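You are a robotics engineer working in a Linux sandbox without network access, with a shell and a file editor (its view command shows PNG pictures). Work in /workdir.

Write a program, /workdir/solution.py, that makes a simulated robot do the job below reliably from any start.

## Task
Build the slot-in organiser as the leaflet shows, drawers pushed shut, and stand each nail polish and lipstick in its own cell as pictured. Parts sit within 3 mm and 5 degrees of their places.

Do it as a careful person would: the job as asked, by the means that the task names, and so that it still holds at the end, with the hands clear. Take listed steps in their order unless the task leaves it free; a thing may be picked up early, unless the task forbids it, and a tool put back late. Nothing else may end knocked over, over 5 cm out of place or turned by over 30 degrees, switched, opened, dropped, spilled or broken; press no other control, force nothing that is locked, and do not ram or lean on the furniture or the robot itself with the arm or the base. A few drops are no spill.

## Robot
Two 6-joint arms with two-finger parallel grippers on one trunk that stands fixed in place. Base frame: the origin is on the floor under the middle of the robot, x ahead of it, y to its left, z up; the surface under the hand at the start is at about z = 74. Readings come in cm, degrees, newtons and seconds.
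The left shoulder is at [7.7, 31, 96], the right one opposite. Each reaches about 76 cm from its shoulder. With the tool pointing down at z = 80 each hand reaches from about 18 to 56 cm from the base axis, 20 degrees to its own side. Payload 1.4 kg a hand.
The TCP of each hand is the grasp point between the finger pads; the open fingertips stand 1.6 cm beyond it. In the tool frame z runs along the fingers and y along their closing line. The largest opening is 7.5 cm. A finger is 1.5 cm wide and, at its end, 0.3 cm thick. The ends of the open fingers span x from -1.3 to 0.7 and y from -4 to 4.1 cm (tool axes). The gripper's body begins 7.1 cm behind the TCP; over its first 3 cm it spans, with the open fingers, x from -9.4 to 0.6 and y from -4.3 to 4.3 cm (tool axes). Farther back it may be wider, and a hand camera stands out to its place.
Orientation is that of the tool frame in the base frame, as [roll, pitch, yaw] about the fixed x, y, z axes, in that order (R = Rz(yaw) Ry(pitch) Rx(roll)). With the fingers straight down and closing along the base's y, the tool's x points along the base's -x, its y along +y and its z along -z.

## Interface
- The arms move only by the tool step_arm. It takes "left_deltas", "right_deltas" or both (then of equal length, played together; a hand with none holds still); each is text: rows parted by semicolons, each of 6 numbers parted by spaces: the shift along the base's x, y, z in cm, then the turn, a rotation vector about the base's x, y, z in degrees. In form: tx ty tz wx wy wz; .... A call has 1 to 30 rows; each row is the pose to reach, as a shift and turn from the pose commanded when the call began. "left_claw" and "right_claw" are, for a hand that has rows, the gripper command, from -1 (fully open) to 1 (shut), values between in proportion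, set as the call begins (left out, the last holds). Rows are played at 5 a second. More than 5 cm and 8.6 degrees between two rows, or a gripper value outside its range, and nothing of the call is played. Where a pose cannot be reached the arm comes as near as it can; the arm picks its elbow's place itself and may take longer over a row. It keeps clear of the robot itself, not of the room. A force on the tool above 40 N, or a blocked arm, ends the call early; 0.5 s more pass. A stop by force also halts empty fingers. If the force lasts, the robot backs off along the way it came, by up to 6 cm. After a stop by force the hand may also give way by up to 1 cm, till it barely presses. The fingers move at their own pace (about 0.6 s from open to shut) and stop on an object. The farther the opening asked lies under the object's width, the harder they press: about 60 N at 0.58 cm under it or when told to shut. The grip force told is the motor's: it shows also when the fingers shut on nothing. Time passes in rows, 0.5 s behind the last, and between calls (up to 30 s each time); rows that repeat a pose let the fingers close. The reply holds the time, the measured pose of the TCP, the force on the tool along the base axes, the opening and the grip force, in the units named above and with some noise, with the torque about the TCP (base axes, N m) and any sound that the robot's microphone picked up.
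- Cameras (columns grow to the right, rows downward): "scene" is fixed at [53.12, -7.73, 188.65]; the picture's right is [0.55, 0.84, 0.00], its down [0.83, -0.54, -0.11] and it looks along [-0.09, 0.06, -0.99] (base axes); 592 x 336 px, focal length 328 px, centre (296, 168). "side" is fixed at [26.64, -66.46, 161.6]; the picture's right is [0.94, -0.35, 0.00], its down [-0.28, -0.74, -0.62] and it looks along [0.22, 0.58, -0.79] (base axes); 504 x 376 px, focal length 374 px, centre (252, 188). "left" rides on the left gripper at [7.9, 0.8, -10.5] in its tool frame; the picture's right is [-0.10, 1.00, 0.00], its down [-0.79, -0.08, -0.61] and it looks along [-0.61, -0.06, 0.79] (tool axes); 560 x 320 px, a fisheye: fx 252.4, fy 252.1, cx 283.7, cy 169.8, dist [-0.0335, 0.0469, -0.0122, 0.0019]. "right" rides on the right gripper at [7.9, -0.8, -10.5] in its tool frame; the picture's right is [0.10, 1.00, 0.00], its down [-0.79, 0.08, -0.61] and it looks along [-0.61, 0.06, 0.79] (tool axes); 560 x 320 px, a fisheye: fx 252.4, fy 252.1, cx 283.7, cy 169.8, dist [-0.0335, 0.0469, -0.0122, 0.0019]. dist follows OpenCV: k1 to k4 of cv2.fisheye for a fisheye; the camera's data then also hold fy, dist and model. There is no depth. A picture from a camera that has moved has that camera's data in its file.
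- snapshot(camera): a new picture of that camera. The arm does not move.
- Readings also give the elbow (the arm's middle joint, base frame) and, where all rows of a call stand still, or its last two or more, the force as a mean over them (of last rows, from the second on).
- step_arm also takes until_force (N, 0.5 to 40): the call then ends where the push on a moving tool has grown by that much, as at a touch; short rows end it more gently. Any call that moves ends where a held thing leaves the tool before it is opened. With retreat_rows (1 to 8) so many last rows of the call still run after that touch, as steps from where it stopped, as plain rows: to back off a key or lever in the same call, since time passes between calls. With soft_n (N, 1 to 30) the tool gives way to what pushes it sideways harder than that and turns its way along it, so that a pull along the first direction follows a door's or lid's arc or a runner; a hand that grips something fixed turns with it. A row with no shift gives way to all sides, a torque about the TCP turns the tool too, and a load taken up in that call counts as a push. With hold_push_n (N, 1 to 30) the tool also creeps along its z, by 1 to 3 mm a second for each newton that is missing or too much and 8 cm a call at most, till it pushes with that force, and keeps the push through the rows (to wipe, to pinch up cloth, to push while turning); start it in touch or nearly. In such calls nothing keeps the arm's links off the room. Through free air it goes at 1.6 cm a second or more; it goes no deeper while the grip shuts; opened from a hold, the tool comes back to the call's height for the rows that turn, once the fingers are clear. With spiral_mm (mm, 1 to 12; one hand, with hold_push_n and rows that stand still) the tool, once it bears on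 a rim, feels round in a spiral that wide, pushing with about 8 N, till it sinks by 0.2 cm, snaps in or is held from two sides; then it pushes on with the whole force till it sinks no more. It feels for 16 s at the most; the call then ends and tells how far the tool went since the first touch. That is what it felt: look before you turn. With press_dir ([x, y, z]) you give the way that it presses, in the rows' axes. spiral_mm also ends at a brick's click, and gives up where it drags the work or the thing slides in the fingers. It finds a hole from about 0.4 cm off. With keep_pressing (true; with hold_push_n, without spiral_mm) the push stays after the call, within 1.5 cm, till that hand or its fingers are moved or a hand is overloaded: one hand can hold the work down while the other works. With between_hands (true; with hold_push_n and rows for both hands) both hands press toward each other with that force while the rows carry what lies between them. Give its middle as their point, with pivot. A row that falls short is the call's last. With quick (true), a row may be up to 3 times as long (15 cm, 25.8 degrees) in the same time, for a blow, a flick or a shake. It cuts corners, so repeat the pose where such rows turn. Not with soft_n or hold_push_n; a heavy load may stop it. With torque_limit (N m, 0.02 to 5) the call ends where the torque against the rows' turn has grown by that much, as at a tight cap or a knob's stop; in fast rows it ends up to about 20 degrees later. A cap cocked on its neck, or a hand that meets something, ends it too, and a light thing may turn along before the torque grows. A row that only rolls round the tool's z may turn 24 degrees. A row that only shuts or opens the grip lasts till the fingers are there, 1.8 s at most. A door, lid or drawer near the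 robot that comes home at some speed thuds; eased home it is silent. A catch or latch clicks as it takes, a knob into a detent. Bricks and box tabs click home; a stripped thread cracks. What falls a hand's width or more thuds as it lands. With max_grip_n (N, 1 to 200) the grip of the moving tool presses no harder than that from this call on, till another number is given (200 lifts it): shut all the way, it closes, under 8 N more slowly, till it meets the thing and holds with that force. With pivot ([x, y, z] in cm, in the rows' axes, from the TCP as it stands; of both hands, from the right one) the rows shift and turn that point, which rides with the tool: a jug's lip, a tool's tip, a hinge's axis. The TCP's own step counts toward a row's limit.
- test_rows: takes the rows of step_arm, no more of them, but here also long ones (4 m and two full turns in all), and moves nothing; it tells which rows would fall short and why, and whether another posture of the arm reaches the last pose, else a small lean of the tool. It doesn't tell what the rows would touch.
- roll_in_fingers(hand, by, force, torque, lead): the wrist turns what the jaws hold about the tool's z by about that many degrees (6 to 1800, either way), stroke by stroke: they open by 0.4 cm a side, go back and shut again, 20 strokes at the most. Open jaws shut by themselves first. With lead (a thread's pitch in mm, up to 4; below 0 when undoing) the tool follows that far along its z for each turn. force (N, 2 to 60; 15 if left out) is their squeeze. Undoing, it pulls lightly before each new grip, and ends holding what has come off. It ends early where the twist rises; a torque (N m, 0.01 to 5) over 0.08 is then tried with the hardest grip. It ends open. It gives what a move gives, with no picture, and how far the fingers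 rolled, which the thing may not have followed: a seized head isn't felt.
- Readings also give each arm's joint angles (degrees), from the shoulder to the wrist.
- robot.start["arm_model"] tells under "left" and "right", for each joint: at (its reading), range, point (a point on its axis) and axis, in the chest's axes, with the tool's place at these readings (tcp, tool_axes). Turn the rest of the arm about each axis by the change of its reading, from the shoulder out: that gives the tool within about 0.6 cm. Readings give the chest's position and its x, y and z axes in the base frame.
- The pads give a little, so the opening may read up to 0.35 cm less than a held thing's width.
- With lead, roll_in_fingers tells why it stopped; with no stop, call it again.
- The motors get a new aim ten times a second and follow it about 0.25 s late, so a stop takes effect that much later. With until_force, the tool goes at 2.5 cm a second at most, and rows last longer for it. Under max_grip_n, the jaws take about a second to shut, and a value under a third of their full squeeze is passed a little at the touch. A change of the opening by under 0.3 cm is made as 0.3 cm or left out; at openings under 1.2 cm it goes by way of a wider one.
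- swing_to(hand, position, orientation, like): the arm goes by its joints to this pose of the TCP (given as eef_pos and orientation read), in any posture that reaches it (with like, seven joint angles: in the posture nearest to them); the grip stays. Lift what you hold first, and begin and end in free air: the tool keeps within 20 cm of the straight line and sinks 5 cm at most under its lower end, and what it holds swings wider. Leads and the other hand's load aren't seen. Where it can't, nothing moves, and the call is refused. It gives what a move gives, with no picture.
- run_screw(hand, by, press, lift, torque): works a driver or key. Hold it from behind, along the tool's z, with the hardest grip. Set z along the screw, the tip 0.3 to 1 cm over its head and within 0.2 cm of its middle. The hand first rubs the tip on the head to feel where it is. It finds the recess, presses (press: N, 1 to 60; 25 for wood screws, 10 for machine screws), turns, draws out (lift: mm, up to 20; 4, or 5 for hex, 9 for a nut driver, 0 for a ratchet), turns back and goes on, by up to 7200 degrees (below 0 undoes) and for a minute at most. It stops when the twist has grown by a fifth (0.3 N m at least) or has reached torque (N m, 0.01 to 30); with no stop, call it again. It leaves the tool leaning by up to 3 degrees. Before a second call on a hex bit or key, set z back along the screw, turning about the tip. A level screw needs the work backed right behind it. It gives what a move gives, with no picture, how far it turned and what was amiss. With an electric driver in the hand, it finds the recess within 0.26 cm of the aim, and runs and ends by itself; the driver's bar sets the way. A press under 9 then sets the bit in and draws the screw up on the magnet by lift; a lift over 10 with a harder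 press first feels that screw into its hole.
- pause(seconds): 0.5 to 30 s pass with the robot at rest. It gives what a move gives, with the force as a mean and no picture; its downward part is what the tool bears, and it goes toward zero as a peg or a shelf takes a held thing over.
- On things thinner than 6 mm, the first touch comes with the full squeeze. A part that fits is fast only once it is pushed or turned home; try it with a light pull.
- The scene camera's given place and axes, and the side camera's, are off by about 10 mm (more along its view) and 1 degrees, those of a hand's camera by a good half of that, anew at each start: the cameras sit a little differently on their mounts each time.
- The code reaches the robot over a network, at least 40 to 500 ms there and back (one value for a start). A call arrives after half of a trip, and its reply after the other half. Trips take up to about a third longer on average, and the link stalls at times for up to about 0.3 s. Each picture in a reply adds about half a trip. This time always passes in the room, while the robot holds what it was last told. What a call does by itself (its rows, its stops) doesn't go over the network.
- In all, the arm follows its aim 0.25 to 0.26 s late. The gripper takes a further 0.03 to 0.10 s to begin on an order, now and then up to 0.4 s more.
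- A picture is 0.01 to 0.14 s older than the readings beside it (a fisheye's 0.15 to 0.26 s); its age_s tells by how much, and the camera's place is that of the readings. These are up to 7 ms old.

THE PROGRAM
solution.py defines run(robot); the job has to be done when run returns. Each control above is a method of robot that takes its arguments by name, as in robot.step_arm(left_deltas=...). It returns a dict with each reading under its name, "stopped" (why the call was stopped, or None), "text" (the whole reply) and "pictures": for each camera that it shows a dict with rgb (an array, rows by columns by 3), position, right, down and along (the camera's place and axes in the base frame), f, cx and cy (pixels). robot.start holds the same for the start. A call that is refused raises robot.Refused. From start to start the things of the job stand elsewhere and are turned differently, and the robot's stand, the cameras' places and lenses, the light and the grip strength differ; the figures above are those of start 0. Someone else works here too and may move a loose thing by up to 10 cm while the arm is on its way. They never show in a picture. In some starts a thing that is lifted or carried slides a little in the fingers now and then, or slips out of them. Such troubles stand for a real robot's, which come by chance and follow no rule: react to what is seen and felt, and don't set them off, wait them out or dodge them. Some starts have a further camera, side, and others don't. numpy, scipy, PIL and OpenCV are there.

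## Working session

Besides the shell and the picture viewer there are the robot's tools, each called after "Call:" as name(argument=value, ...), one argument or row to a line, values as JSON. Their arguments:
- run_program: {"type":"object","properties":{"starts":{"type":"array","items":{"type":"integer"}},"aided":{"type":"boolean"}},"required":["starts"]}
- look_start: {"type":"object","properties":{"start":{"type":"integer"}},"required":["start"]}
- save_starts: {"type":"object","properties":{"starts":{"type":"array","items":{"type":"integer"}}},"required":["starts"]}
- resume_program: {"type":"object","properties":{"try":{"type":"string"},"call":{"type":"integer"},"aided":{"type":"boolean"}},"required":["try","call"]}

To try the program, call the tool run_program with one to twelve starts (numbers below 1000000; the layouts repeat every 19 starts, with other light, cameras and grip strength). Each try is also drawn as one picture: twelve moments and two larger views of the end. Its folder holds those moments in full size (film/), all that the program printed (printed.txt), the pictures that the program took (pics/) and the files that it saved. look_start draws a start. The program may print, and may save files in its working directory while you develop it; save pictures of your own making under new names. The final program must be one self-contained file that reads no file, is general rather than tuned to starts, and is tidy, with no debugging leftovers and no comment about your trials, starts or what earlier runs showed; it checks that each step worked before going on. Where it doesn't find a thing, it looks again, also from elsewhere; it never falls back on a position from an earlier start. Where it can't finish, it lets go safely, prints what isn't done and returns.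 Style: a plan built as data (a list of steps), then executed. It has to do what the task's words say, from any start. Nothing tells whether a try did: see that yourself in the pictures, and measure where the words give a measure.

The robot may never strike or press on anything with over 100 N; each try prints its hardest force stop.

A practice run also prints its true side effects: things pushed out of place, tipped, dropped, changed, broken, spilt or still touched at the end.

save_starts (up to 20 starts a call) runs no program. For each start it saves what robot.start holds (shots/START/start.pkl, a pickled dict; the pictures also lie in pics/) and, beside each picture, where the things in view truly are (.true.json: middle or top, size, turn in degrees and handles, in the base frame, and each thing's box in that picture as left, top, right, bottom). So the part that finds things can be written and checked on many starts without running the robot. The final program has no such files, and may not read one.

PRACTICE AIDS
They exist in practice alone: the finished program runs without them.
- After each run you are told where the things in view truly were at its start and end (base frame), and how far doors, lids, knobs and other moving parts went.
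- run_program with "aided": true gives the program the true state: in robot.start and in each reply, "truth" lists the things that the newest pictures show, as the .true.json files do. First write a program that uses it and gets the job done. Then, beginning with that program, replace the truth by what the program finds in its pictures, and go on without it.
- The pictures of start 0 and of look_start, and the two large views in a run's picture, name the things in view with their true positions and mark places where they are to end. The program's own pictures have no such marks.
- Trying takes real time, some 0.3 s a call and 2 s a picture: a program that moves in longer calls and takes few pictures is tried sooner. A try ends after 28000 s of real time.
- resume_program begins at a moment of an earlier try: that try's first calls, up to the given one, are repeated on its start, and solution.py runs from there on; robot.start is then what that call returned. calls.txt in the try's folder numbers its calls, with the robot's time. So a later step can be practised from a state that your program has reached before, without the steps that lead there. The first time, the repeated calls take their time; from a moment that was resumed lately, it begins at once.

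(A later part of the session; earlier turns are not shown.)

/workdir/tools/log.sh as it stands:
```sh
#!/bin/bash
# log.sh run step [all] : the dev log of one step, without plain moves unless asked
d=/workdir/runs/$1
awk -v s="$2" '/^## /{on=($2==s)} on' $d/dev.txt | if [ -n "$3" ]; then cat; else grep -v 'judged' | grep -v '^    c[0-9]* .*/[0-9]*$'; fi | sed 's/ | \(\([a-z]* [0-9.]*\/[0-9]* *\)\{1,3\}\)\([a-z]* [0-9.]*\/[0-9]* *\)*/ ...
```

```bash
cd /workdir; cat src/85_steps.py src/88_recover.py src/90_plan.py
```

```text
# ----------------------------------------------------------------------------------------------
# The steps of the job
# ----------------------------------------------------------------------------------------------

# Room for the organiser, and in front of it for the drawers to go in.
WORK_ROOM = np.array([(x, y, 2, 3.0) for x in np.linspace(-10, 10, 7) for y in np.linspace(-15, 5, 7)])
RUN_IN = np.array([(x, y, 3, 1.5) for x in np.linspace(-7, 7, 8) for y in np.linspace(-14.3, -7, 5)])
KNOB = shift(0, -5.2, 2.0)

# How far the lower corners of a part may be seen from their places, along x and y and upward, and a bottle from its own.
LEEWAY = {**{shape: (0.35, 0.4, 0.3) for shape in (BACK, SIDE, DECK, LONG, SHORT)}, DRAWER: (0.6, 1, 0.6)}
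OFF_CENTRE = 0.23


def carrying(world, racks, sites, course_of, margin):
    """The cost of carrying the remaining parts to their places, for each place of the rack and of the organiser."""
    costs = np.zeros((len(racks), len(sites)))
    for name in ["deck", *RAILS, *DRAWERS]:
        thing, by_arm = world[name], []
        if thing.rides_on(world["base"]):
            continue
        starts = racks @ thing.at if thing.on is world["rack"] else thing.T[None]
        for arm in world.arms:
            take = taking(arm, thing.ways, starts, margin).min((1, 3)) + thing.ways.costs
            give = giving(arm, thing.ways, sites @ place_on_base(name), course_of(thing.shape), margin).min(1)
            by_arm.append(((np.minimum(take, 10) if name in DRAWERS or thing.upset else take)[:, None] + give).min(-1))
        costs += np.minimum(*by_arm) / 2
    return costs


def free_sites(world, racks):
    """Places for the organiser beside the trays, with their costs; a base that carries parts stays where it is."""
    base = world["base"]
    if any(thing.on is base for thing in world.known()):
        return base.T[None], np.zeros(1)
    sites = np.array([base.T] + [flat(x, y, TABLE, yaw) for x in np.arange(33, 52, 1.5) for y in range(-28, 13, 2)
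                                 for yaw in range(-135, -44, 15)])
    rim = np.array([(x, y, 0.5, 0.1) for x in np.linspace(-10.7, 10.7, 7) for y in np.linspace(-5.8, 5.8, 4)])
    points = np.array([moved(T, rim) for T in sites])
    blocks = [(T, RACK.hull) for T in racks[[1, -1]]] + [(other.T, other.shape.hull) for other in world.trays() + world.fixtures]
    gap = np.min([gaps_to_boxes(points.reshape(-1, 4), T, hull[None]).reshape(len(sites), -1).min(1) for T, hull in blocks], 0)
    free = (gap > 1.5) & (world.on_table(points).min(1) > 1.5) & (sites[:, 0, 1] > 0.6)
    return sites[free], 4 / gap[free] + [0.7 * len(in_the_way(world, moved(T, WORK_ROOM))) for T in sites[free]]


def choose_site(world):
    """Decides where the organiser is to stand and how far the rack is to be drawn near, so that every part can be
    carried straight to its place."""
    rack = world["rack"]
    racks = np.array([rack.T] + [world.rack_home @ shift(y=-pull) for pull in np.arange(0, 18, 1.5)])
    racks = racks[world.on_table(racks[:, :3, 3]) > 6]
    pulls = np.array([apart(rack.T, T)[0] for T in racks])
    sites, costs = free_sites(world, racks)
    costs = costs + np.where(pulls > 0.1, 2 + 0.2 * pulls, 0)[:, None]
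    for margin in (AMPLE, (AMPLE + SPARE) / 2, SPARE):
        best = np.argsort((costs + carrying(world, racks, sites, stations, margin)).min(0))[:40]
        total = costs[:, best] + carrying(world, racks, sites[best], courses, margin)
        if np.isfinite(total).any():
            near, site = np.unravel_index(np.argmin(total), total.shape)
            world.site, world.rack_near = sites[best[site]], racks[near]
            swept = [moved(T, rack.balls) for T in racks[:max(near, 1) + 1]]
            world.kept_free = np.vstack([moved(world.site, WORK_ROOM)] + swept)
            return
    raise Failed("there is no place for the organiser that the hands can reach")


def slide(world, thing, goal, pull, within, vias=(None,)):
    """Drags a thing over the table till it is within so many cm and degrees of a goal."""
    fixed = [thing] + world.small() + [other for other in world.known() if other.on is thing]
    fixed += world.fixtures * (thing.shape is RACK)
    for _ in range(5):
        if (np.array(apart(thing.T, goal)) < within).all():
            return
        paths = [glide_path(thing.T, goal, via, long_way) for via in vias for long_way in (False, True)[:len(vias)]]
        rooms = [world.room(shift(z=0.2) @ path, thing.balls + (0, 0, 0.5, 0), fixed) for path in paths]
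        rough = [(drags(world, thing, path, False)[0] + 0.1 * len(path) + 0.7 * len(in_the_way(
            world, np.vstack([moved(T, thing.balls) for T in path]))), k)
                 for k, (path, room) in enumerate(zip(paths, rooms)) if room.min() > min(0.6, room[0] - 0.2, room[-1] - 0.2)]
        plans = (drags(world, thing, paths[k], True) for _, k in sorted(rough)[:6])
        plan = next((plan for cost, plan in plans if np.isfinite(cost)), None)
        if not plan:
            raise Failed(f"the {thing.name} cannot be dragged to its place")
        drag(world, thing, *plan[0], pull)
    raise Failed(f"the {thing.name} does not follow the hand")


def set_base(world, base):
    """Drags the base to the site, and clears the room round it."""
    x, y = world.site[:2, 3]
    vias = [None, base.T[:2, 3]] + [(x + dx, y + dy) for dx in (0, 3, 7) for dy in (-5, 0, 5)]
    slide(world, base, world.site, 2.0, (1.3, 5), vias)
    world.site = base.T
    clear(world, moved(base.T, WORK_ROOM))


def draw_near(world, rack):
    slide(world, rack, world.rack_near, 5.5, (1.3, 6))


def make_way(world, rack):
    """Pushes the rack back as far as it takes to get its dividers out of the drawers' way."""
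    balls, parts = moved(world["base"].T, RUN_IN), [thing for thing in world.known() if thing.on is rack]
    places = [blend(rack.T, world.rack_home, share) for share in np.linspace(0, 1, 11)]
    gaps = [min(gaps_to_boxes(balls, T @ part.at, part.shape.hull[None]).min() for part in parts) for T in places]
    if gaps[0] < 1.5:
        slide(world, rack, places[np.argmax(np.minimum(gaps, 3.0))], 5.5, (1.3, 6))


def put_back(world, rack):
    far = apart(rack.T, world.rack_home)[0]
    if far > 3:
        slide(world, rack, blend(world.rack_home, rack.T, 1.5 / far), 5.5, (1.5, 10))


def take(world, thing):
    """Takes a thing, if it can in a grasp that also serves at its place, or else moves what hinders that."""
    carry = functools.partial(choose, world, thing, seat_of(world, thing), courses(thing.shape))
    hold = carry() or thing not in world.small() and carry(margin=BARELY)
    if hold:
        return pick(world, thing, hold)
    if awkward(world, thing):
        return take_up(world, thing)
    hold = carry(but=world.small())
    if hold:
        there = moved(seat_of(world, thing) @ hold.give @ hold.ways.held[hold.index], hand_balls(hold.ways.opening))
        clear(world, np.vstack([hand_at(thing.T, hold), there]), but=[thing])
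    elif thing in world.small():
        park(world, thing)
    else:
        choose_site(world)
        set_base(world, world["base"])
        draw_near(world, world["rack"])


def stroke_choices(world, thing):
    """The lists of strokes, with the turn of a held part, that the arm can play; those with the most room first."""
    ways, seat, choices = thing.ways, seat_of(world, thing), []
    for strokes, turned in itertools.product(variants(thing.shape), ways.turns if ways is GRASPS[thing.shape] else ()):
        poses = np.array([seat @ stroke.at @ turned @ inv(thing.at) for stroke in strokes])
        cost = crowding(world, 3 * strain(thing.on, poses, margin=BARELY), poses, ways.width + 1.2, [thing]).max()
        lever = np.linalg.norm(apply(turned, thing.pivot[:3, 3])[:2] - np.array(strokes[2].spot)[:2])
        choices.append((cost + 0.05 * lever, strokes, turned))
    choices = sorted((choice for choice in choices if np.isfinite(choice[0])), key=lambda choice: choice[0])
    return [choice[1:] for choice in choices if np.allclose(choice[2], choices[0][2])]


def fetch(world, thing):
    """Gets a thing into a grasp that serves at its place. Gives the strokes and the turn to try there."""
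    for _ in range(9):
        choices = thing.held and stroke_choices(world, thing)
        if choices:
            thing.attempts += 1
            return choices[(thing.attempts - 1) % len(choices)]
        if not thing.held:
            take(world, thing)
        elif thing.name in RAILS or thing.ways is not GRASPS[thing.shape]:
            hand_over(world, thing)
        else:
            park(world, thing)
    raise Failed(f"the {thing.name} cannot be carried to its place")


def work_in(world, arm, seat, turned, stroke):
    """Plays one stroke."""
    thing, shake, push = arm.holds, np.array(stroke.shake, float), np.array(stroke.push, float)
    to_tool = turned @ inv(thing.at)
    start = inv(seat) @ arm.true(arm.aim) @ inv(to_tool)
    rows = np.arange(1, stroke.rows + 1)
    lead = stroke.rows if not shake.any() else max(4, stroke.rows // 2)
    swings = shake * np.sin(2 * math.pi * rows[:, None] / (11, 9, 5, 5, 6, 12)) * ramp(stroke.rows - rows, 0, 2)[:, None]
    poses = [blend(start, stroke.at, min(1, row / lead)) @ about(stroke.spot, swing[3:]) @ pose(swing[:3])
             for row, swing in zip(rows, swings)]
    nudges = min(0.8, 0.5 * np.linalg.norm(push)) * unit(np.diff(swings[:, :3], axis=0, prepend=0).round(3))
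    world.play(arm, [arm.reading(seat @ T @ to_tool) for T in poses], seat[:3, :3] @ push,
               apply(inv(to_tool), stroke.spot), rest=1, nudges=nudges @ seat[:3, :3].T)
    spot = apply(inv(seat) @ thing.T @ inv(turned), stroke.spot)
    lag, leeway = apply(stroke.at, stroke.spot) - spot, 1.0 + np.linalg.norm(arm.sent[:3, 3] - arm.aim[:3, 3] - arm.trim)
    if spot[2] > stroke.under or np.linalg.norm(lag) > leeway or (lag * np.sign(push)).max() > 0.9:
        raise Failed(f"the {thing.name} did not slip in")


def broadside(world, thing):
    """The direction from which a flat part shows best in its place."""
    return seat_of(world, thing)[:3, 1] if thing.name in RAILS else None


def watch(world, arm, thing, spare):
    """Brings the other hand's camera to bear on the held part and its place, if there is room for it."""
    other, across = world.other(arm), broadside(world, thing)
    points = np.vstack([top_points(thing), apply(seat_of(world, thing), corners(thing.shape.hull)[1::2] + 0.1 * UP)])
    height = (30, 40, 40, 55)[thing.attempts % 4]
    try:
        return [arm, look_from(world, [other], points, height=height, across=across, spare=spare)]
    except NoWay:
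        return [arm]


def misfit(thing, T):
    """How far a part is from a pose, in units of its leeway. A bottle gets more of it with each attempt."""
    if isinstance(thing.shape, Round):
        x, y, z = apply(inv(T), thing.centre) - thing.middle
        return max(math.hypot(x, y) / (OFF_CENTRE + 0.07 * max(0, thing.attempts - 2)), z / 0.6)
    feet = corners(thing.shape.hull)[::2]
    miss = apply(inv(T) @ thing.T, feet) - feet
    return (np.c_[np.abs(miss[:, :2]), miss[:, 2]] / LEEWAY[thing.shape]).max()


def confirm(world, eyes, thing):
    """Makes sure that a part which was let go sits in its place; looks again from elsewhere before it tells
    otherwise."""
    base, parent, at, trouble = world["base"], thing.on, thing.unchecked, Lost(thing)
    for height in [None] * bool(eyes) + [55, 35]:
        if height:
            eyes = [look_from(world, world.arms, top_points(thing), height=height, across=broadside(world, thing))]
        base.spread = np.maximum(base.spread, STANDING)
        thing.spread = STANDING if isinstance(thing.shape, Round) else LET_GO
        if world.look(eyes, company(world, thing, parent)).adopt().sure(thing, 10):
            trouble = Failed(f"the {thing.name} does not sit in its place") if misfit(thing, parent.T @ at) > 1 else None
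            if not trouble:
                break
    thing.unchecked = None
    if trouble:
        raise trouble
    thing.put(parent, thing.at if isinstance(thing.shape, Round) else at, SEATED)


def line_up(world, eyes, thing, at):
    """Brings a held part to a pose over its place, by sight."""
    for _ in range(3):
        world.glide(thing.on, [seat_of(world, thing) @ at @ inv(thing.at)], 0.6, 2)
        behold(world, eyes, thing, world[PLACES[thing.name][0]])
        miss = offset(seat_of(world, thing) @ at, thing.T)
        if np.linalg.norm(miss[:3] * (1, 1, 0.6)) < 0.25 and np.linalg.norm(miss[3:]) < 1.5:
            break


def centre_bottle(world, eyes, thing, turned, strokes):
    """Looks at a held bottle that stands on the floor of its cell, and sets it down anew till it is in the middle."""
    arm, bias = thing.on, np.zeros(3)
    for count in range(5):
        for stroke in strokes if count else ():
            work_in(world, arm, seat_of(world, thing) @ pose(bias), turned, stroke)
        world.relax(arm)
        felt = offset(seat_of(world, thing), thing.T)[:3]
        thing.at, thing.spread = inv(arm.T) @ shift(z=-felt[2]) @ thing.T, ON_FLOOR
        if not world.look(eyes, company(world, thing, world["deck"])).adopt().sure(world["deck"]):
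            raise Lost(world["deck"])
        if np.linalg.norm(apply(inv(seat_of(world, thing)), thing.centre)[:2]) < 0.11 + 0.025 * count:
            return
        bias -= 0.7 * felt * (1, 1, 0)


def resting_at(thing, parent, at):
    """The pose on another part at which a part will rest that is let go near a pose on it."""
    now = inv(parent.T) @ thing.T
    return levelled(now, at, np.zeros(3)) if isinstance(thing.shape, Round) else now


def fit_in(world, thing):
    """Fetches a part, works it into its place and lets go of it there."""
    parent, base = world[PLACES[thing.name][0]], world["base"]
    if thing.unchecked is not None:
        return confirm(world, [], thing)
    if thing.at is None:
        locate(world, thing)
    strokes, turned = fetch(world, thing)
    arm = thing.on
    first, last = (seat_of(world, thing) @ strokes[k].at @ turned @ inv(thing.at) for k in (0, -1))
    make_room(world, arm, [first, last])
    approach(world, arm, shift(z=0.4 + way_out(thing)[2]) @ first)
    eyes, at = watch(world, arm, thing, [first, last, drawn_back(last)]), PLACES[thing.name][1] @ strokes[-1].at @ turned
    base.spread = np.maximum(base.spread, STANDING)
    behold(world, eyes, thing, parent)
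    line_up(world, eyes, thing, strokes[0].at @ turned)
    try:
        for stroke in strokes[1:]:
            work_in(world, arm, seat_of(world, thing), turned, stroke)
        base.spread = np.maximum(base.spread, STANDING)
        if isinstance(thing.shape, Round):
            centre_bottle(world, eyes, thing, turned, strokes[1:])
        elif not world.look(eyes, company(world, thing, parent)).adopt().sure(parent):
            raise Lost(parent)
        if misfit(thing, parent.T @ at) > 1:
            raise Failed(f"the {thing.name} did not go home")
    except Failed:
        if not slipped(arm):
            thing.spread = IN_HAND
            world.relax(arm)
            withdraw(world, arm)
        raise
    left_at = resting_at(thing, parent, at)
    if arm.push.any():
        world.relax(arm, kept=0.25)
    thing.unchecked = at
    let_go(world, arm, parent, left_at, LET_GO)
    confirm(world, eyes, thing)


def stand_back(world):
    for arm in world.arms:
        rest(world, arm)


def push_shut(world, drawer):
    """Pushes a drawer home by its knob, with the tips of the shut fingers."""
    base, ways = world["base"], []
    for arm, yaw, lean, slant in itertools.product(world.arms, (0, 180), range(-30, 31, 10), (22, 28, 34)):
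        tips = grasp(KNOB, yaw, lean, -slant if yaw else slant)
        poses = np.array([drawer.T @ shift(y=-1.5) @ tips, seat_of(world, drawer) @ tips])
        cost = crowding(world, strain(arm, poses, 3), poses, 0.0, [drawer]).max()
        ways.append((cost + (lean / 18) ** 2 + 0.03 * apart(arm.T, poses[0])[0] + 0.01 * apart(arm.T, poses[0])[1], arm, tips))
    cost, arm, tips = min(ways, key=lambda way: way[0])
    if not np.isfinite(cost):
        raise Failed(f"the knob of the {drawer.name} is out of reach")
    make_room(world, arm, [drawer.T @ shift(y=-2.5) @ tips, seat_of(world, drawer) @ tips])
    approach(world, arm, drawer.T @ shift(0, -2.5, 4) @ tips)
    base.spread, drawer.spread = np.maximum(base.spread, STANDING), RUNNING
    behold(world, [arm], base)
    world.grip(arm, 0)
    for push in (0.5, 1.2, 2.0):
        world.glide(arm, [drawer.T @ shift(y=-1.2) @ tips])
        world.look([arm], company(world, base, drawer)).adopt()
        seat = seat_of(world, drawer)
        world.move(arm, [seat @ shift(y=0.15) @ tips], 0.3, rest=4, push=push * seat[:3, 1], spot=TIP * UP)
        drawer.at, base.spread = PLACES[drawer.name][1], np.maximum(base.spread, STANDING)
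        try:
            behold(world, [arm], base)
        finally:
            gap = max(0.0, -offset(seat_of(world, drawer), arm.T @ inv(tips))[1])
            world.move(arm, [seat @ shift(0, -2.5 - gap, 1) @ tips], 0.6)
        drawer.put(base, PLACES[drawer.name][1] @ shift(y=-gap), SEATED)
        if gap < 0.15:
            return rest(world, arm)
    raise Failed(f"the {drawer.name} does not shut")


# ----------------------------------------------------------------------------------------------
# Getting over troubles
# ----------------------------------------------------------------------------------------------


def let_fall(world, arm):
    """Notes where a part that has slipped out of a hand may have landed. Tells whether that is its place."""
    thing, arm.holds = arm.holds, None
    parent, at = PLACES[thing.name]
    turned = min(thing.ways.turns, key=lambda T: apart(seat_of(world, thing) @ T, thing.T)[1])
    miss = offset(seat_of(world, thing) @ turned, thing.T)
    if np.linalg.norm(miss[:2]) < 1 and miss[2] < 4.5 and np.linalg.norm(miss[3:]) < 10:
        thing.unchecked = at @ turned
        thing.put(world[parent], thing.unchecked, LET_GO)
        return True
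    thing.upset = True
    thing.put(None, flat(*thing.centre[:2], world.floor(thing.centre), yaw_of(thing.T)), FALLEN)
    return False


def seek(world, thing, loose):
    """Finds a thing anew that is not where it was taken to be; one that may be loose, when lost again, in any pose."""
    thing.missed, thing.losses = thing.missed if thing.losses else [], thing.losses + 1
    if loose and thing.losses > 1 and not thing.held and thing.at is not None:
        thing.upset, thing.unchecked = True, None
        thing.put(None, thing.T, FALLEN)
    if thing.on is world["rack"]:
        thing.put(thing.on, shift(*RAILS[thing.name][1:], TRAY_FLOOR), LEANING)
    while isinstance(thing.on, Thing):
        thing = thing.on
    if thing.held:
        thing.spread = 1.5 * IN_HAND
    else:
        thing.upset |= isinstance(thing.shape, Round)
        locate(world, thing)


def regroup(world, step, trouble, count):
    """Frees the hands after a step has failed so many times, and brings what is known of the room up to date."""
    for arm in filter(slipped, world.arms):
        thing = arm.holds
        if not let_fall(world, arm):
            world.lost.append(thing)
    if isinstance(trouble, Lost) and trouble.thing not in world.lost:
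        world.lost.append(trouble.thing)
    for arm in sorted(world.arms, key=lambda each: -world.gaps(each.laden(each.T)).min()):
        crowded = between_arms(world, arm, [arm.T])[0] < ARMS_APART
        if arm.adrift:
            if not arm.holds:
                world.grip(arm, min(OPEN, arm.opening + 1.2))
            if not crowded:
                world.back_off(arm)
        if not isinstance(trouble, Lost) and not resting(arm):
            world.look([arm], [arm.holds] * bool(arm.holds) + world.near(arm.T[:3, 3])).adopt()
        if not arm.holds and (crowded or count > 2):
            rest(world, arm)
    for arm in world.arms:
        if arm.adrift:
            world.back_off(arm)
        if arm.holds and arm.holds.name not in step.things:
            park(world, arm.holds)
    while world.lost:
        thing = world.lost[-1]
        try:
            seek(world, thing, step.action is fit_in and thing.name in step.things)
        except Missing:
            if thing.name in step.things or not isinstance(thing.shape, Round):
                raise
            thing.at = None
        world.lost.pop()


def give_up(world):
    """Sets down what the hands hold, puts the rack back and takes the hands clear, as far as each can be done."""
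    chores = [(park, arm.holds) for arm in world.arms if arm.holds]
    chores += [(put_back, world["rack"])] * (world.site is not None) + [(rest, arm) for arm in world.arms]
    for chore, subject in chores:
        try:
            chore(world, subject)
        except Exception as trouble:
            print(f"Also not done: {trouble}.")


# ----------------------------------------------------------------------------------------------
# The plan
# ----------------------------------------------------------------------------------------------

# A step is vital if the later ones build on it.
Step = collections.namedtuple("Step", "words action things vital", defaults=[(), True])
PLAN = [Step("find the parts", survey),
        Step("choose where to build", choose_site),
        Step("set the base there", set_base, ["base"]),
        Step("draw the rack near", draw_near, ["rack"]),
        *[Step(f"slot in the {name}", fit_in, [name]) for name in ("back panel", "left side", "right side", "deck")],
        Step("make way for the drawers", make_way, ["rack"], vital=False),
        *[Step(words.format(name), action, [name]) for name in DRAWERS
          for words, action in (("slide in the {}", fit_in), ("push the {} shut", push_shut))],
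        *[Step(f"slot in the {place} divider", fit_in, [place + " divider"]) for place in ("long", "left", "right", "middle")],
        Step("put the rack back", put_back, ["rack"], vital=False),
        *[Step(f"stand the {name} in its cell", fit_in, [name], vital=False) for name in POLISHES + LIPSTICKS],
        Step("take the hands clear", stand_back)]
ATTEMPTS = 9


def carry_out(world, step, trouble):
    """Does one step; after a trouble it takes stock and tries again. Gives the last trouble if it does not work out."""
    count = 0
    while count < ATTEMPTS:
        try:
            if trouble:
                regroup(world, step, trouble, count)
            step.action(world, *map(world.things.get, step.things))
            return None
        except Exception as error:
            trouble = error
            count += 4 if isinstance(error, Missing) else 1
    return trouble


def run(robot):
    world, trouble, undone = World(robot), None, []
    for index, step in enumerate(PLAN):
        trouble = carry_out(world, step, trouble)
        if trouble:
            print(f"Could not {step.words}: {trouble}.")
            undone += PLAN[index:] if step.vital else [step]
            if step.vital:
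                give_up(world)
                break
    print("Not done: " + "; ".join(step.words for step in undone) + "." if undone else "The organiser is built and filled.")
```

```bash
cd /workdir; cat src/75_survey.py; ls runs/050_start115 | head -30
```

```text
# ----------------------------------------------------------------------------------------------
# Finding the things
# ----------------------------------------------------------------------------------------------

FOUND = 1.0


class Missing(Failed):
    """A thing that a search of the whole table did not show."""


def resting_on(thing, turned):
    """The pose of a thing that is turned and rests on the ground, with its middle over the origin."""
    return pose(-np.r_[apply(turned, thing.middle)[:2], apply(turned, corners(thing.shape.hull))[:, 2].min()]) @ turned


def top_points(thing):
    points = apply(thing.T, corners(thing.shape.hull) * (1.02, 1.02, 1.05))
    return points[np.argsort(points[:, 2])[4:]]


def searching(world, picture, T, but=()):
    """A search in which the things already known are accounted for."""
    search = Search(world, picture, T)
    for thing in world.known() + world.fixtures:
        if thing.shape not in (TRAY, RACK) and not any(thing is other or thing.rides_on(other) for other in but):
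            search.claim(thing)
    return search


def pick_out(search, thing, least=FOUND, **where):
    """Looks for a thing in a picture, and takes over its pose if it shows well enough."""
    merit, T = search.find(thing, **where) or (0, None)
    if merit > least:
        thing.put(None, T, FALLEN if thing.upset else ROUGH)
        search.claim(thing)
    return merit > least


def alike(thing, T):
    """The poses at which a thing has much the same outline as at T."""
    if thing.shape is DRAWER:
        return [T @ about((0, 0.79, 0), angle * UP) for angle in range(0, 360, 90)]
    if thing.name in POLISHES:
        return [T]
    axes = np.eye(3) if thing.shape is SIDE else [UP] if thing.shape in (BASE, DECK, RACK) else [(1, 0, 0)] * thing.upset
    return [T] + [T @ about(thing.middle, 180 * np.array(axis)) for axis in axes]


def decisive(marks):
    """Whether the marks of how a thing may face leave one way only."""
    second, first = np.sort(marks)[-2:]
    return second < 0.08 < first or second < -0.08


def read_scene(world):
    """Finds the table, the trays, what else stands there and the parts in the fixed camera's picture."""
    picture = world.picture("scene", balance=True)
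    search, rack, tray = Search(world, picture, picture.T), world["rack"], world["tray"]
    cells = search.table()
    world.top, world.left.wall = ConvexHull(cells).equations, float(cells[:, 1].max())
    world.right.wall = world.left.wall - TABLE_LENGTH
    if not (pick_out(search, rack, 0.6) and pick_out(search, tray, 0.6)):
        raise Failed("the trays are not to be seen")
    if len(search.share("wood", rack)) > len(search.share("wood", tray)):
        rack.at, tray.at = tray.at, rack.at
    if np.sum(search.share("white", rack)[:, 1]) < 0:
        rack.at = rack.at @ turn(z=180)
    for name, (_, x, y) in RAILS.items():
        world[name].put(rack, shift(x, y, TRAY_FLOOR), RAILED)
    world.fixtures = search.fixtures()
    search = searching(world, picture, picture.T, but=[world[name] for name in RAILS])
    pick_out(search, world["deck"], near=tray.centre, within=20)
    for thing in world.things.values():
        if thing.at is None:
            pick_out(search, thing)


def inspect(world, thing, height=52):
    """Looks at a thing whose place is roughly known with a hand's camera, and finds where and which way round it
    stands. Gives the search in that picture, or None if the thing does not show there."""
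    far, before = 22 + 0.4 * np.ptp(thing.shape.hull, axis=0).max(), thing.at
    arm = look_from(world, [arm for arm in world.arms if not arm.holds], top_points(thing), far=far, height=height,
                    across=thing.T[:3, 1] if thing.shape is DECK else None)
    picture = world.hand_picture(arm, balance=True)
    riders = [other for other in world.known() if other.rides_on(thing)]
    search = Search(world, picture, arm.T @ arm.mount)
    for other in world.known():
        if other is not thing and other.shape is thing.shape:
            search.claim(other)
    figure = Thing(thing.name, BUILT) if world["deck"].on is thing else thing
    found, sights = search.find(figure, near=thing.centre, within=14), []
    for T in [before] + [min(alike(thing, T), key=lambda each: apart(each, before)[1]) for T in (found or ())[1:]]:
        thing.put(None, T, ROUGH)
        sight = sighting(world, {arm: picture}, [thing] + riders)
        sights.append((sight.merit(), T, sight))
    _, T, sight = max(sights, key=lambda each: each[0])
    thing.put(None, T, ROUGH)
    if thing.shape in (BASE, DECK, DRAWER) and not riders:
        search, poses = searching(world, picture, sight.views[arm].T, but=[thing]), alike(thing, sight.nodes[thing].T)
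        marks = np.array([search.facing(thing, T) for T in poses])
        if not decisive(marks):
            thing.put(None, before, ROUGH)
            return None
        sight.nodes[thing].T = poses[np.argmax(marks)]
        thing.put(None, sight.nodes[thing].T, ROUGH)
    earlier = min(alike(thing, before), key=lambda each: apart(each, thing.at)[1])
    if (np.array(apart(earlier, thing.at)) < (5, 10)).all():
        thing.put(None, earlier, ROUGH / (1, 1, 1, 1, 1, 4))
    if not sight.settle().settle().adopt().sure(thing):
        thing.put(None, before, ROUGH)
        return None
    return searching(world, picture, arm.T @ arm.mount)


def search_from(world, thing, points, **wishes):
    """A search for a thing in the picture of a free hand that looks at points, and is placed by what else it sees."""
    arm = look_from(world, [arm for arm in world.arms if not arm.holds], points, **wishes)
    picture, gone = world.hand_picture(arm), {each: each.at for each in world.known() if each is thing or each.rides_on(thing)}
    for each in gone:
        each.at = None
    sighting(world, {arm: picture}, world.near(points.mean(0), 9, 30)).adopt()
    for each, at in gone.items():
        each.at = at
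    return searching(world, picture, arm.T @ arm.mount, but=[thing])


def examine(world, thing):
    """Finds how an upset thing lies near where it is taken to be, from pictures taken from several sides; the fewer
    there are, the better it has to show in them. Tells whether it shows there."""
    views, across = [], None
    for height, enough in ((72, np.inf), (45, 1.95), (45, 1.5), (60, 1.3), (30, FOUND)):
        views.append(search_from(world, thing, top_points(thing), far=26 if views else 32, height=height, across=across))
        across = rot(70 * UP) @ (thing.centre - views[-1].T[:3, 3])
        hunt = Hunt(thing, views[-3:], thing.centre, 25)
        merit, T = hunt.best(thing.T)
        if merit < FOUND:
            if len(views) > 1:
                return False
            continue
        poses = [hunt.judged(U)[1] for U in alike(thing, T)]
        marks = np.array([sum(view.facing(thing, U) for view in views) for U in poses])
        thing.put(None, poses[np.argmax(marks)], ALOFT / 2.5)
        if merit + hunt.merits(T[None])[0] > enough and (thing.name in POLISHES or decisive(marks)):
            if tilt_of(thing.T) < 5 and thing.T[2, 3] < world.floor(thing.centre) + 0.4 and thing.name not in RAILS:
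                thing.upset = False
                thing.put(None, flat(*thing.T[:2, 3], world.floor(thing.centre), yaw_of(thing.T)), ROUGH / 2)
            return True
    return False


def searches(world, thing):
    """Searches for a thing: in the fixed camera's picture, then with the hands all over the table."""
    for arm in world.arms:
        if not arm.holds:
            rest(world, arm)
    picture = world.picture("scene")
    yield searching(world, picture, pose(world.scene_shift) @ picture.T, but=[thing])
    spots = np.array([(x, y, TABLE + 2) for x in (36, 56) for y in range(-60, 61, 20)])
    for point in sorted(spots, key=lambda each: 0 if thing.at is None else np.linalg.norm(each - thing.centre)):
        try:
            yield search_from(world, thing, point + corners(box(-8, 8, -8, 8, 0, 0)), far=32, height=60)
        except NoWay:
            continue


def locate(world, thing):
    """Finds a loose thing: near where it is taken to be, or else anywhere. Gives the search that showed it."""
    def close_look(*heights):
        if thing.upset:
            return examine(world, thing)
        return next(filter(None, (inspect(world, thing, height) for height in heights)), None)

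    found = thing.at is not None and close_look(52, 35, 70)
    for search in () if found else searches(world, thing):
        found = pick_out(search, thing) and close_look(52, 35)
        if found:
            break
    if not found:
        raise Missing(f"the {thing.name} is nowhere to be seen")
    return found


def survey(world):
    """Sets up the cameras and finds every part."""
    for arm in world.arms:
        if not world.calibrate(arm, [(arm.lens, arm.opening)]):
            world.calibrate(arm, [(world.picture(arm.name), arm.opening)])
        world.move(arm, by_joints(arm, [arm.T, arm.links(REST)[0]]), 3.0, 7.0)
    read_scene(world)
    seen, shifts = [], []
    for thing in map(world.things.get, ["rack", "deck", "base"] + DRAWERS):
        before = None if thing in seen or thing.at is None else thing.centre
        search = locate(world, thing)
        seen.append(thing)
        if before is not None:
            shifts.append((thing.centre - before + world.scene_shift) * (1, 1, 0))
        change, world.scene_shift = np.median(shifts, 0) - world.scene_shift, np.median(shifts, 0)
        world.top[:, 2] -= world.top[:, :2] @ change[:2]
        for arm in world.arms:
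            arm.wall += change[1]
        for other in world.known() + world.fixtures:
            if other not in seen and other.on is None:
                other.at = pose(change) @ other.at
        for other in world.things.values():
            if other.at is None and pick_out(search, other):
                seen.append(other)
    for thing in world.things.values():
        if thing.at is None:
            locate(world, thing)
    world.rack_home = world["rack"].T
L0006.jpg
L0008.jpg
L0010.jpg
L0010w.jpg
L0012.jpg
L0014.jpg
L0016.jpg
L0018.jpg
L0021.jpg
L0029.jpg
L0031.jpg
L0033.jpg
L0040.jpg
L0042.jpg
L0045.jpg
L0052.jpg
L0054.jpg
L0057.jpg
L0066.jpg
L0069.jpg
L0077.jpg
L0082.jpg
L0084.jpg
L0087.jpg
L0095.jpg
L0098.jpg
L0109.jpg
L0114.jpg
L0116.jpg
L0119.jpg
```

```bash
cd /workdir; ls runs/050_start115 | grep -v '^L' | tr '\n' ' '; echo; bash tools/log.sh 050_start115 0; bash tools/log.sh 050_start115 11;  bash tools/log.sh 050_start115 12
```

```text
calls.txt dev.txt errs.txt film film.png log.pkl pics printed.txt solution.py state_1.txt state_10.txt state_11.txt state_12.txt state_13.txt state_14.txt state_15.txt state_16.txt state_17.txt state_18.txt state_19.txt state_2.txt state_20.txt state_21.txt state_22.txt state_23.txt state_24.txt state_25.txt state_26.txt state_27.txt state_3.txt state_4.txt state_5.txt state_6.txt state_7.txt state_8.txt state_9.txt 
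## 0 survey 0
  find rack 1.91 [41.7 -44.5 74.0] yaw 88 tilt 0
  find tray 1.83 [42.1 19.4 74.0] yaw 90 tilt 0
  find deck 1.48 [50.8 -44.9 74.5] yaw 88 tilt 0
  find base 1.88 [41.1 -4.9 74.0] yaw 162 tilt 0
  find first drawer 1.48 [38.6 -52.3 74.5] yaw -1 tilt 0
  find second drawer 1.34 [36.5 -42.0 74.5] yaw 1 tilt 0
  find teal polish 1.66 [29.2 -47.1 74.5] yaw -0 tilt 0
  find yellow polish 1.38 [29.5 -24.0 74.0] yaw -0 tilt 0
  find blue polish None
  find green polish 1.69 [29.3 -41.1 74.5] yaw 0 tilt 0
  find red lipstick 1.91 [34.1 30.7 74.5] yaw 0 tilt 0
  find pink lipstick 1.86 [30.1 30.7 74.5] yaw -0 tilt 0
  find purple lipstick 1.73 [36.7 9.2 74.5] yaw -0 tilt 0
  find orange lipstick 1.38 [29.1 14.8 74.5] yaw -0 tilt 0
  find rack 1.20 [47.5 19.4 74.0] yaw 87 tilt 0
  L6 0.3s l[1.03 -0.31 -0.16 -0.6 3.0 -0.2] | rac 0.73/45 bacpan 0.81/12 lefsid 0.99/15 
  L6 0.3s l[-0.23 -0.12 0.18 -0.8 2.5 0.1] | rac 0.72/42 bacpan 0.83/12 lefsid 0.97/15 
  find blue polish 0.96 [31.3 -46.4 74.5] yaw -0 tilt 0
  find deck 1.27 [55.4 -44.6 74.5] yaw 86 tilt 0
  L8 0.1s r[0.06 -0.17 0.17 0.4 2.9 0.2] | dec 0.91/198
  L8 0.1s r[-0.25 -0.02 0.26 0.3 2.4 1.1] | dec 0.91/198
  facing deck 85 0.00
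  facing deck -95 0.33
  find blue polish 1.44 [32.7 -51.4 74.5] yaw -0 tilt 0
  find base 1.43 [45.6 -0.3 74.0] yaw 161 tilt 0
  L10 0.1s r[0.37 -0.51 0.21 1.8 1.7 -0.1] | bas 0.67/243
  L10w 0.2s r[0.66 -1.00 0.14 1.9 1.8 -0.1] | bas 0.67/243
  L10 0.1s r[-0.28 0.31 0.35 1.7 1.6 -0.5] | bas 0.68/244
  L10w 0.2s r[-0.57 0.56 0.37 1.7 1.7 -0.7] | bas 0.67/243
  facing base 161 -0.12
  facing base -19 0.49
  find first drawer 1.72 [42.0 -50.8 74.5] yaw -3 tilt 0
  L12 0.1s r[-0.16 -0.02 0.22 0.3 0.2 -0.2] | firdra 0.98/54
  L12 0.1s r[-0.04 -0.05 0.19 0.1 0.2 0.1] | firdra 0.99/54
  facing first drawer -3 -0.20
  facing first drawer 87 0.00
  facing first drawer 177 0.00
  facing first drawer -93 0.80
  find second drawer 1.41 [39.3 -40.7 74.5] yaw 2 tilt 0
  L14 0.1s r[0.13 0.26 -0.19 -0.6 0.4 0.1] | secdra 0.97/50
  L14 0.1s r[0.06 0.11 -0.33 -0.5 0.4 -0.0] | secdra 0.98/49
  facing second drawer 2 0.00
  facing second drawer 92 0.00
  facing second drawer -178 -0.20
  facing second drawer -88 0.00
  find second drawer 1.43 [40.6 -38.5 74.5] yaw 2 tilt 0
  L16 0.1s r[-0.06 -0.58 0.19 0.5 1.1 -0.5] | secdra 0.89/37
  L16 0.1s r[-0.11 -0.08 -0.08 0.2 0.8 -0.8] | secdra 0.88/37
  facing second drawer 1 0.00
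  facing second drawer 91 0.00
  facing second drawer -179 -0.20
  facing second drawer -89 0.16
== 1 call 16 cpu 11
## 11 fit_in second drawer 0
  SEIZE right ways 0 cost 7.5 [0.0 -3.2 3.1] tool tilt 12
  L225 0.3s r[0.20 -0.07 -0.35 0.4 -0.2 0.2] | secdra 1.00/188 tra 0.95/44 grepol 0.98/53 
  L228 0.2s r[0.06 -0.03 -0.04 -0.1 -0.1 -0.2] | secdra 0.97/197 tra 0.97/38 grepol 0.95/66 
  L235 0.4s r[0.09 -0.08 -0.19 -0.3 -0.2 0.1] l[-0.19 0.04 -0.00 0.2 0.4 -0.1] | secdra 0.92/232 bas 0.88/103 bacpan 0.74/5 grip[0.01 -0.02 0.02 0.2 0.2 -0.3]
  L238 0.3s r[0.12 -0.08 -0.00 -0.0 -0.0 0.1] l[-0.00 -0.03 0.00 0.0 0.1 -0.0] | secdra 0.91/227 bas 0.80/107 bacpan 0.92/5 grip[-0.00 0.00 -0.01 0.1 0.0 0.0]
   stroke spot [-0.37 -8.56 0.62] want [-0.35 -8.55 0.60] rot [8.9 0.2 -0.0] want [9.0 0.0 0.0]
   stroke spot [-0.42 -8.52 0.17] want [-0.35 -8.50 0.05] rot [8.9 0.3 -0.0] want [9.0 0.0 0.0]
   stroke spot [-0.32 -8.56 -0.02] want [-0.33 -8.66 -0.05] rot [-0.0 0.1 4.9] want [0.0 0.0 5.0]
   stroke spot [-0.30 -7.95 -0.05] want [-0.33 -8.01 -0.05] rot [-0.1 0.1 5.3] want [0.0 0.0 5.0]
   stroke spot [0.35 -7.61 0.04] want [0.15 -7.65 -0.05] rot [0.0 -0.2 4.9] want [0.0 0.0 5.0]
   stroke spot [0.19 -7.12 -0.00] want [0.10 -7.30 -0.05] rot [0.3 -0.0 -0.2] want [0.0 0.0 0.0]
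   stroke spot [0.10 -5.85 0.05] want [0.00 -6.00 0.00] rot [0.2 -0.1 -0.0] want [0.0 0.0 0.0]
   stroke spot [0.26 -3.07 0.08] want [0.00 -3.20 0.00] rot [0.3 -0.3 -0.2] want [0.0 0.0 0.0]
  L248 0.3s r[-0.27 0.13 0.06 -0.0 0.1 -0.2] l[-0.03 -0.02 -0.01 0.1 -0.0 -0.0] | secdra 0.87/64 bas 0.68/70 bacpan 0.84/5 grip[0.00 0.00 0.06 0.1 0.2 -0.0]
   misfit 0.24 [-0.12 -0.09 0.04 0.2 -0.1 -0.3]
  L253 0.4s r[-0.08 -0.01 -0.03 0.0 -0.0 -0.0] l[-0.02 -0.02 0.02 0.0 -0.0 0.0] | secdra 0.84/92 bas 0.68/67 bacpan 0.51/5 
   misfit 0.09 [-0.04 -0.05 0.02 -0.2 0.1 -0.2]
== 12 call 253 cpu 46
## 12 push_shut second drawer 0
  L256 0.2s r[0.21 -0.19 -0.12 -0.4 1.1 -0.1] | bas 0.96/23 secdra 1.00/91 dec 0.91/324 
  L259 0.2s r[-0.02 0.04 -0.02 -0.0 0.1 -0.2] | bas 0.94/36 secdra 0.99/116 dec 0.89/333 
  L261 0.1s r[-0.07 0.05 0.02 0.0 0.1 -0.0] | bas 0.43/52 dec 0.95/336 rigsid 0.81/4
== 13 call 263 cpu 47
```

View /workdir/runs/050_start115/film.png

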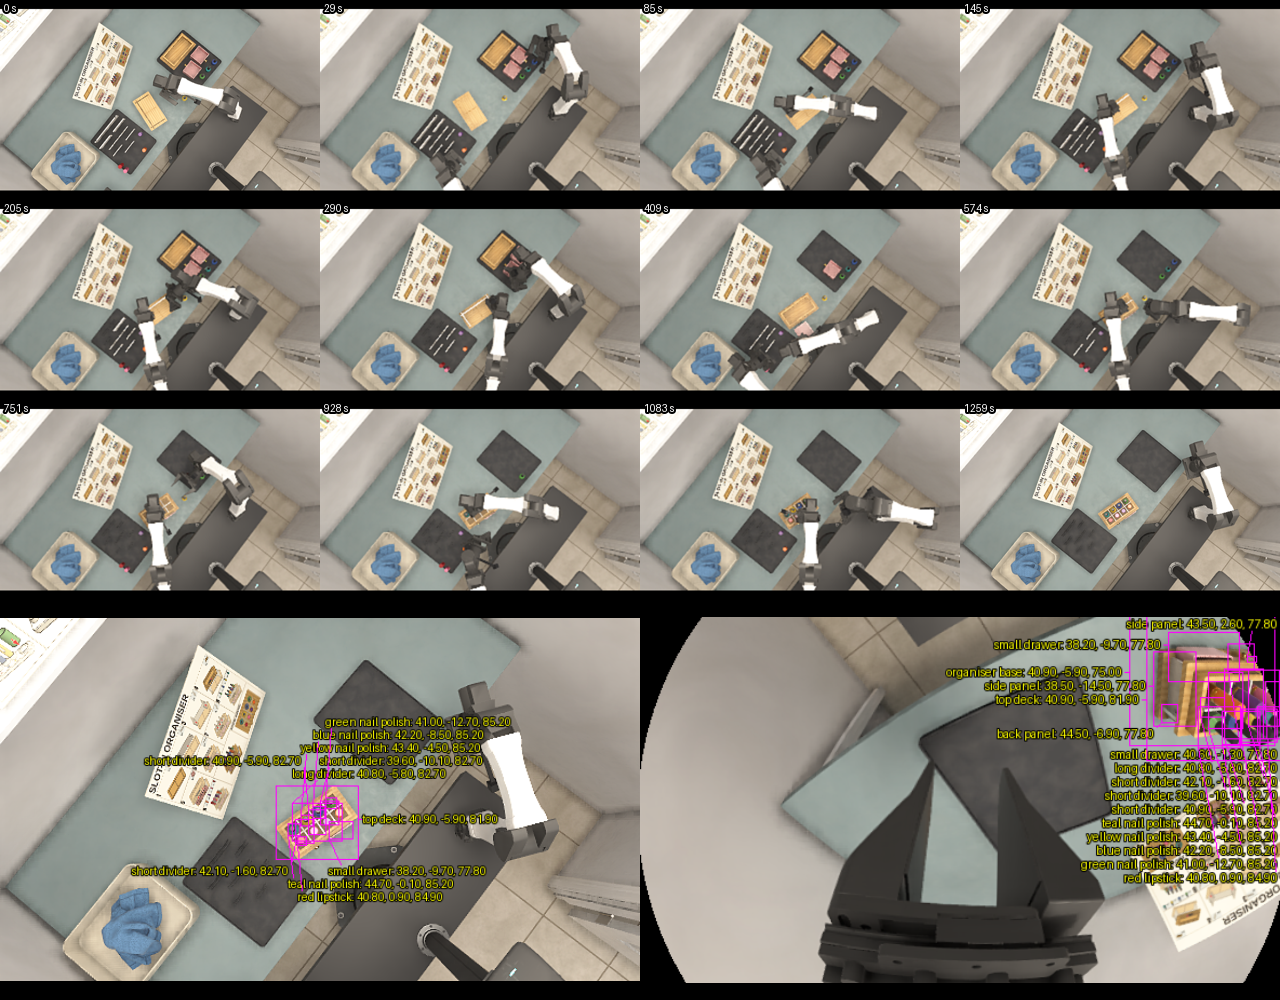

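```bash
cd /workdir; cat tools/mont.py | head -30; ls runs/050_start115/pics | head -20; grep -n "def facing" -A32 src/65_find.py; grep -n "DRAWER" src/30_shapes.py
```

```text
import sys,cv2,numpy as np
# usage: mont.py out scale cols rot files...
out,sc,cols,rot=sys.argv[1],float(sys.argv[2]),int(sys.argv[3]),int(sys.argv[4])
ims=[]
for f in sys.argv[5:]:
    im=cv2.imread(f)
    if im is None: continue
    if rot: im=im[::-1,::-1].copy()
    im=cv2.resize(im,None,fx=sc,fy=sc,interpolation=cv2.INTER_CUBIC if sc>1 else cv2.INTER_AREA)
    cv2.putText(im,f.split('/')[-1][:-4],(5,18),0,0.55,(0,255,255),2)
    ims.append(im)
H=max(i.shape[0] for i in ims);W=max(i.shape[1] for i in ims)
ims=[np.pad(i,((0,H-i.shape[0]),(0,W-i.shape[1]),(0,0))) for i in ims]
while len(ims)%cols: ims.append(ims[0]*0)
cv2.imwrite(out,np.vstack([np.hstack(ims[i:i+cols]) for i in range(0,len(ims),cols)]))
000_left.json
000_left.png
000_right.json
000_right.png
000_scene.json
000_scene.png
000_side.json
000_side.png
001_left.json
001_left.png
005_scene.json
005_scene.png
008_left.json
008_left.png
011_right.json
011_right.png
014_right.json
014_right.png
017_right.json
017_right.png
274:    def facing(self, thing, T):
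275-        """How well the picture agrees that a thing faces as it does at T, by its slots, knob, label, groove, cap or
276-        band; 0 if these are out of sight."""
277-        along = np.linspace(-1, 1, 20)[:, None] * (1, 0, 0)
278-        if thing.name in POLISHES:
279-            cap = self.sample(thing, T, 0.75 * unit(apply(inv(T), self.T[:3, 3]) * (1, 1, 0)) + (6.3 + along[:, :1]) * UP)
280-            return 0.0 if cap is None else min(0.0, likeness("dark", cap).mean() - 0.6)
281-        if thing.name in RAILS:
282-            return np.mean([2 * mark - 0.12 for mark in self.slotted(thing, T)] or 0.0)
283-        if isinstance(thing.shape, Round):
284-            side = 1.12 * unit(apply(inv(T), self.T[:3, 3]) * (1, 1, 0))
285-            mark, plain = (side + (z + 0.7 * along[:, :1]) * UP for z in (BAND, thing.shape.hull[1, 2] - BAND))
286-        elif thing.shape is DRAWER:
287-            mark, plain = 0.4 * along + (0, -4.5, 2.92), 0.5 * along + 2.2 * np.sign(along) + (0, -4.5, 2.92)
288-        elif thing.shape is DECK:
289-            mark, plain = 2.6 * along + (0, -4.72, 2.3), 1.5 * along + 5.5 * np.sign(along) + (0, -4.72, 2.3)
290-        else:
291-            mark, plain = (8 * along + (0, y, BASE_TOP + 0.02) for y in (GROOVE_Y, GROOVE_Y + 1.2))
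292-        mark, plain = self.sample(thing, T, mark), self.sample(thing, T, plain)
293-        if mark is None or plain is None:
294-            return 0.0
295-        if isinstance(thing.shape, Round):
296-            return (np.ptp(mark, axis=0).sum() - np.ptp(plain, axis=0).sum()) / plain.mean(0).sum()
297-        if thing.shape is DRAWER:
298-            return likeness("wood", mark).mean() - likeness("wood", plain).mean() - 0.2
299-        return 0.85 - np.median(mark[:, 0]) / np.median(plain[:, 0])
300-
301-
302-class Hunt:
303-    """The search for a thing that may lie in any way, in some pictures: for the poses at which its figure covers most
304-    of what has its colour, and little else."""
305-
306-    def __init__(self, thing, searches, near=None, within=1e3):
171:DRAWER = Solid("rose", [box(-4.1, 4.1, -3.32, 4.9, 0, 4.4)], [box(-3.8, 3.8, -3.02, 4.6, 0.3, 4.4)], 0.15,
194:DRAWERS = ["first drawer", "second drawer"]
195:SHAPES = {"rack": RACK, "tray": TRAY, "deck": DECK, "base": BASE, **{name: DRAWER for name in DRAWERS},
```

```bash
cd /workdir; ls runs/050_start115/pics | grep png | sed -n 8,14p; d=runs/050_start115; python3 tools/mont.py v/m.png 1.3 2 1 $d/pics/017_right.png $d/pics/020_right.png $d/pics/023_right.png $d/L0259.jpg; sed -n 165,215p src/30_shapes.py
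```

```text
011_right.png
014_right.png
017_right.png
019_right.png
022_right.png
025_right.png
028_right.png
BUILT = Solid("wood", [slab(21.4, 11.6, 0, BASE_TOP), slab(21.4, 11.6, 6.2, 7.2), slab(18.8, 9.4, 7.2, 9.6)],
              [slab(17.2, 7.8, 7.2, 9.6)], 0.5)
BACK = Solid("white", [slab(20.2, 0.6, 0, 6)], [slab(SLOT, 0.6, 3, 6, s * GROOVE_X) for s in (-1, 1)])
SIDE = Solid("white", [slab(9.8, 0.6, 0, 6)], [slab(SLOT, 0.6, 0, 3, GROOVE_Y - SIDE_Y)])
LONG = Solid("white", [slab(17.7, 0.4, 0, 3)], [slab(NOTCH, 0.4, 1.5, 3, i * CELL_X) for i in (-1, 0, 1)])
SHORT = Solid("white", [slab(8.3, 0.4, 0, 3)], [slab(NOTCH, 0.4, 0, 1.5)])
DRAWER = Solid("rose", [box(-4.1, 4.1, -3.32, 4.9, 0, 4.4)], [box(-3.8, 3.8, -3.02, 4.6, 0.3, 4.4)], 0.15,
               plain=[box(-0.7, 0.7, -4.9, -3.32, 1.5, 2.9)])
POLISH, LIPSTICK = [1.35, (1.53, 0, 3.3, True), (0.73, 4.5, 8.0, False)], [1.02, (1.09, 0, 7.4, True)]
BAND = 2.5

# The rack is a tray with a rail for each flat part: the part's shape and its place along and across the tray.
TRAY_FLOOR, RAIL = 0.5, 0.8
RAILS = {"back panel": (BACK, 0, 12.25), "left side": (SIDE, -6.3, 7.85), "right side": (SIDE, 6.3, 7.85),
         "long divider": (LONG, 0, 3.45), "left divider": (SHORT, -6, -0.75), "right divider": (SHORT, 6, -0.75),
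         "middle divider": (SHORT, 0, -4.95)}


def tray(rails=()):
    ribs = [slab(1.2 * shape.hull[1, 0], 0.3, TRAY_FLOOR, TRAY_FLOOR + RAIL, x, y + side * (shape.hull[1, 1] + 0.25))
            for shape, x, y in rails for side in (-1, 1)]
    return Solid("dark", [slab(26, 32, 0, 1)], [slab(25.2, 31.2, TRAY_FLOOR, 1)], 1.5, ribs, 0.5)


TRAY, RACK = tray(), tray(RAILS.values())

# The cells as the leaflet shows them from above, knobs at the bottom: the back row and the front row, from the left.
POLISHES = [colour + " polish" for colour in ("teal", "yellow", "blue", "green")]
LIPSTICKS = [colour + " lipstick" for colour in ("red", "pink", "purple", "orange")]
DRAWERS = ["first drawer", "second drawer"]
SHAPES = {"rack": RACK, "tray": TRAY, "deck": DECK, "base": BASE, **{name: DRAWER for name in DRAWERS},
          **{name: rail[0] for name, rail in RAILS.items()},
          **{name: Round(name.split()[0], *POLISH) for name in POLISHES},
          **{name: Round(name.split()[0], *LIPSTICK) for name in LIPSTICKS}}

# Where each part belongs: the part that carries it, and its pose on that part.
DECK_GROOVE, CELL_Y, CELLS = 0.6, 2.05, (-6.55, -2.2, 2.2, 6.55)
PLACES = {"back panel": ("base", flat(0, GROOVE_Y, GROOVE_FLOOR, 0)),
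          "left side": ("base", flat(-GROOVE_X, SIDE_Y, GROOVE_FLOOR, 90)),
          "right side": ("base", flat(GROOVE_X, SIDE_Y, GROOVE_FLOOR, 90)),
          "deck": ("base", shift(z=GROOVE_FLOOR + 6 - DECK_GROOVE)),
          "first drawer": ("base", shift(-4.39, -1.5, BASE_TOP)),
          "second drawer": ("base", shift(4.39, -1.5, BASE_TOP)),
          "long divider": ("deck", shift(z=DECK_FLOOR)),
          "left divider": ("deck", flat(-CELL_X, 0, DECK_FLOOR, 90)),
          "right divider": ("deck", flat(CELL_X, 0, DECK_FLOOR, 90)),
          "middle divider": ("deck", flat(0, 0, DECK_FLOOR, 90)),
          **{name: ("deck", shift(x, CELL_Y, DECK_FLOOR)) for name, x in zip(POLISHES, CELLS)},
          **{name: ("deck", shift(x, -CELL_Y, DECK_FLOOR)) for name, x in zip(LIPSTICKS, CELLS)}}

[ WARN:0@0.017] global loadsave.cpp:275 findDecoder imread_('runs/050_start115/pics/020_right.png'): can't open/read file: check file path/integrity
[ WARN:0@0.017] global loadsave.cpp:275 findDecoder imread_('runs/050_start115/pics/023_right.png'): can't open/read file: check file path/integrity
```

```bash
cd /workdir; d=runs/050_start115; python3 tools/mont.py v/m.png 1.3 2 1 $d/pics/019_right.png $d/pics/022_right.png $d/pics/025_right.png $d/L0259.jpg
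```

```text
(no output)
```

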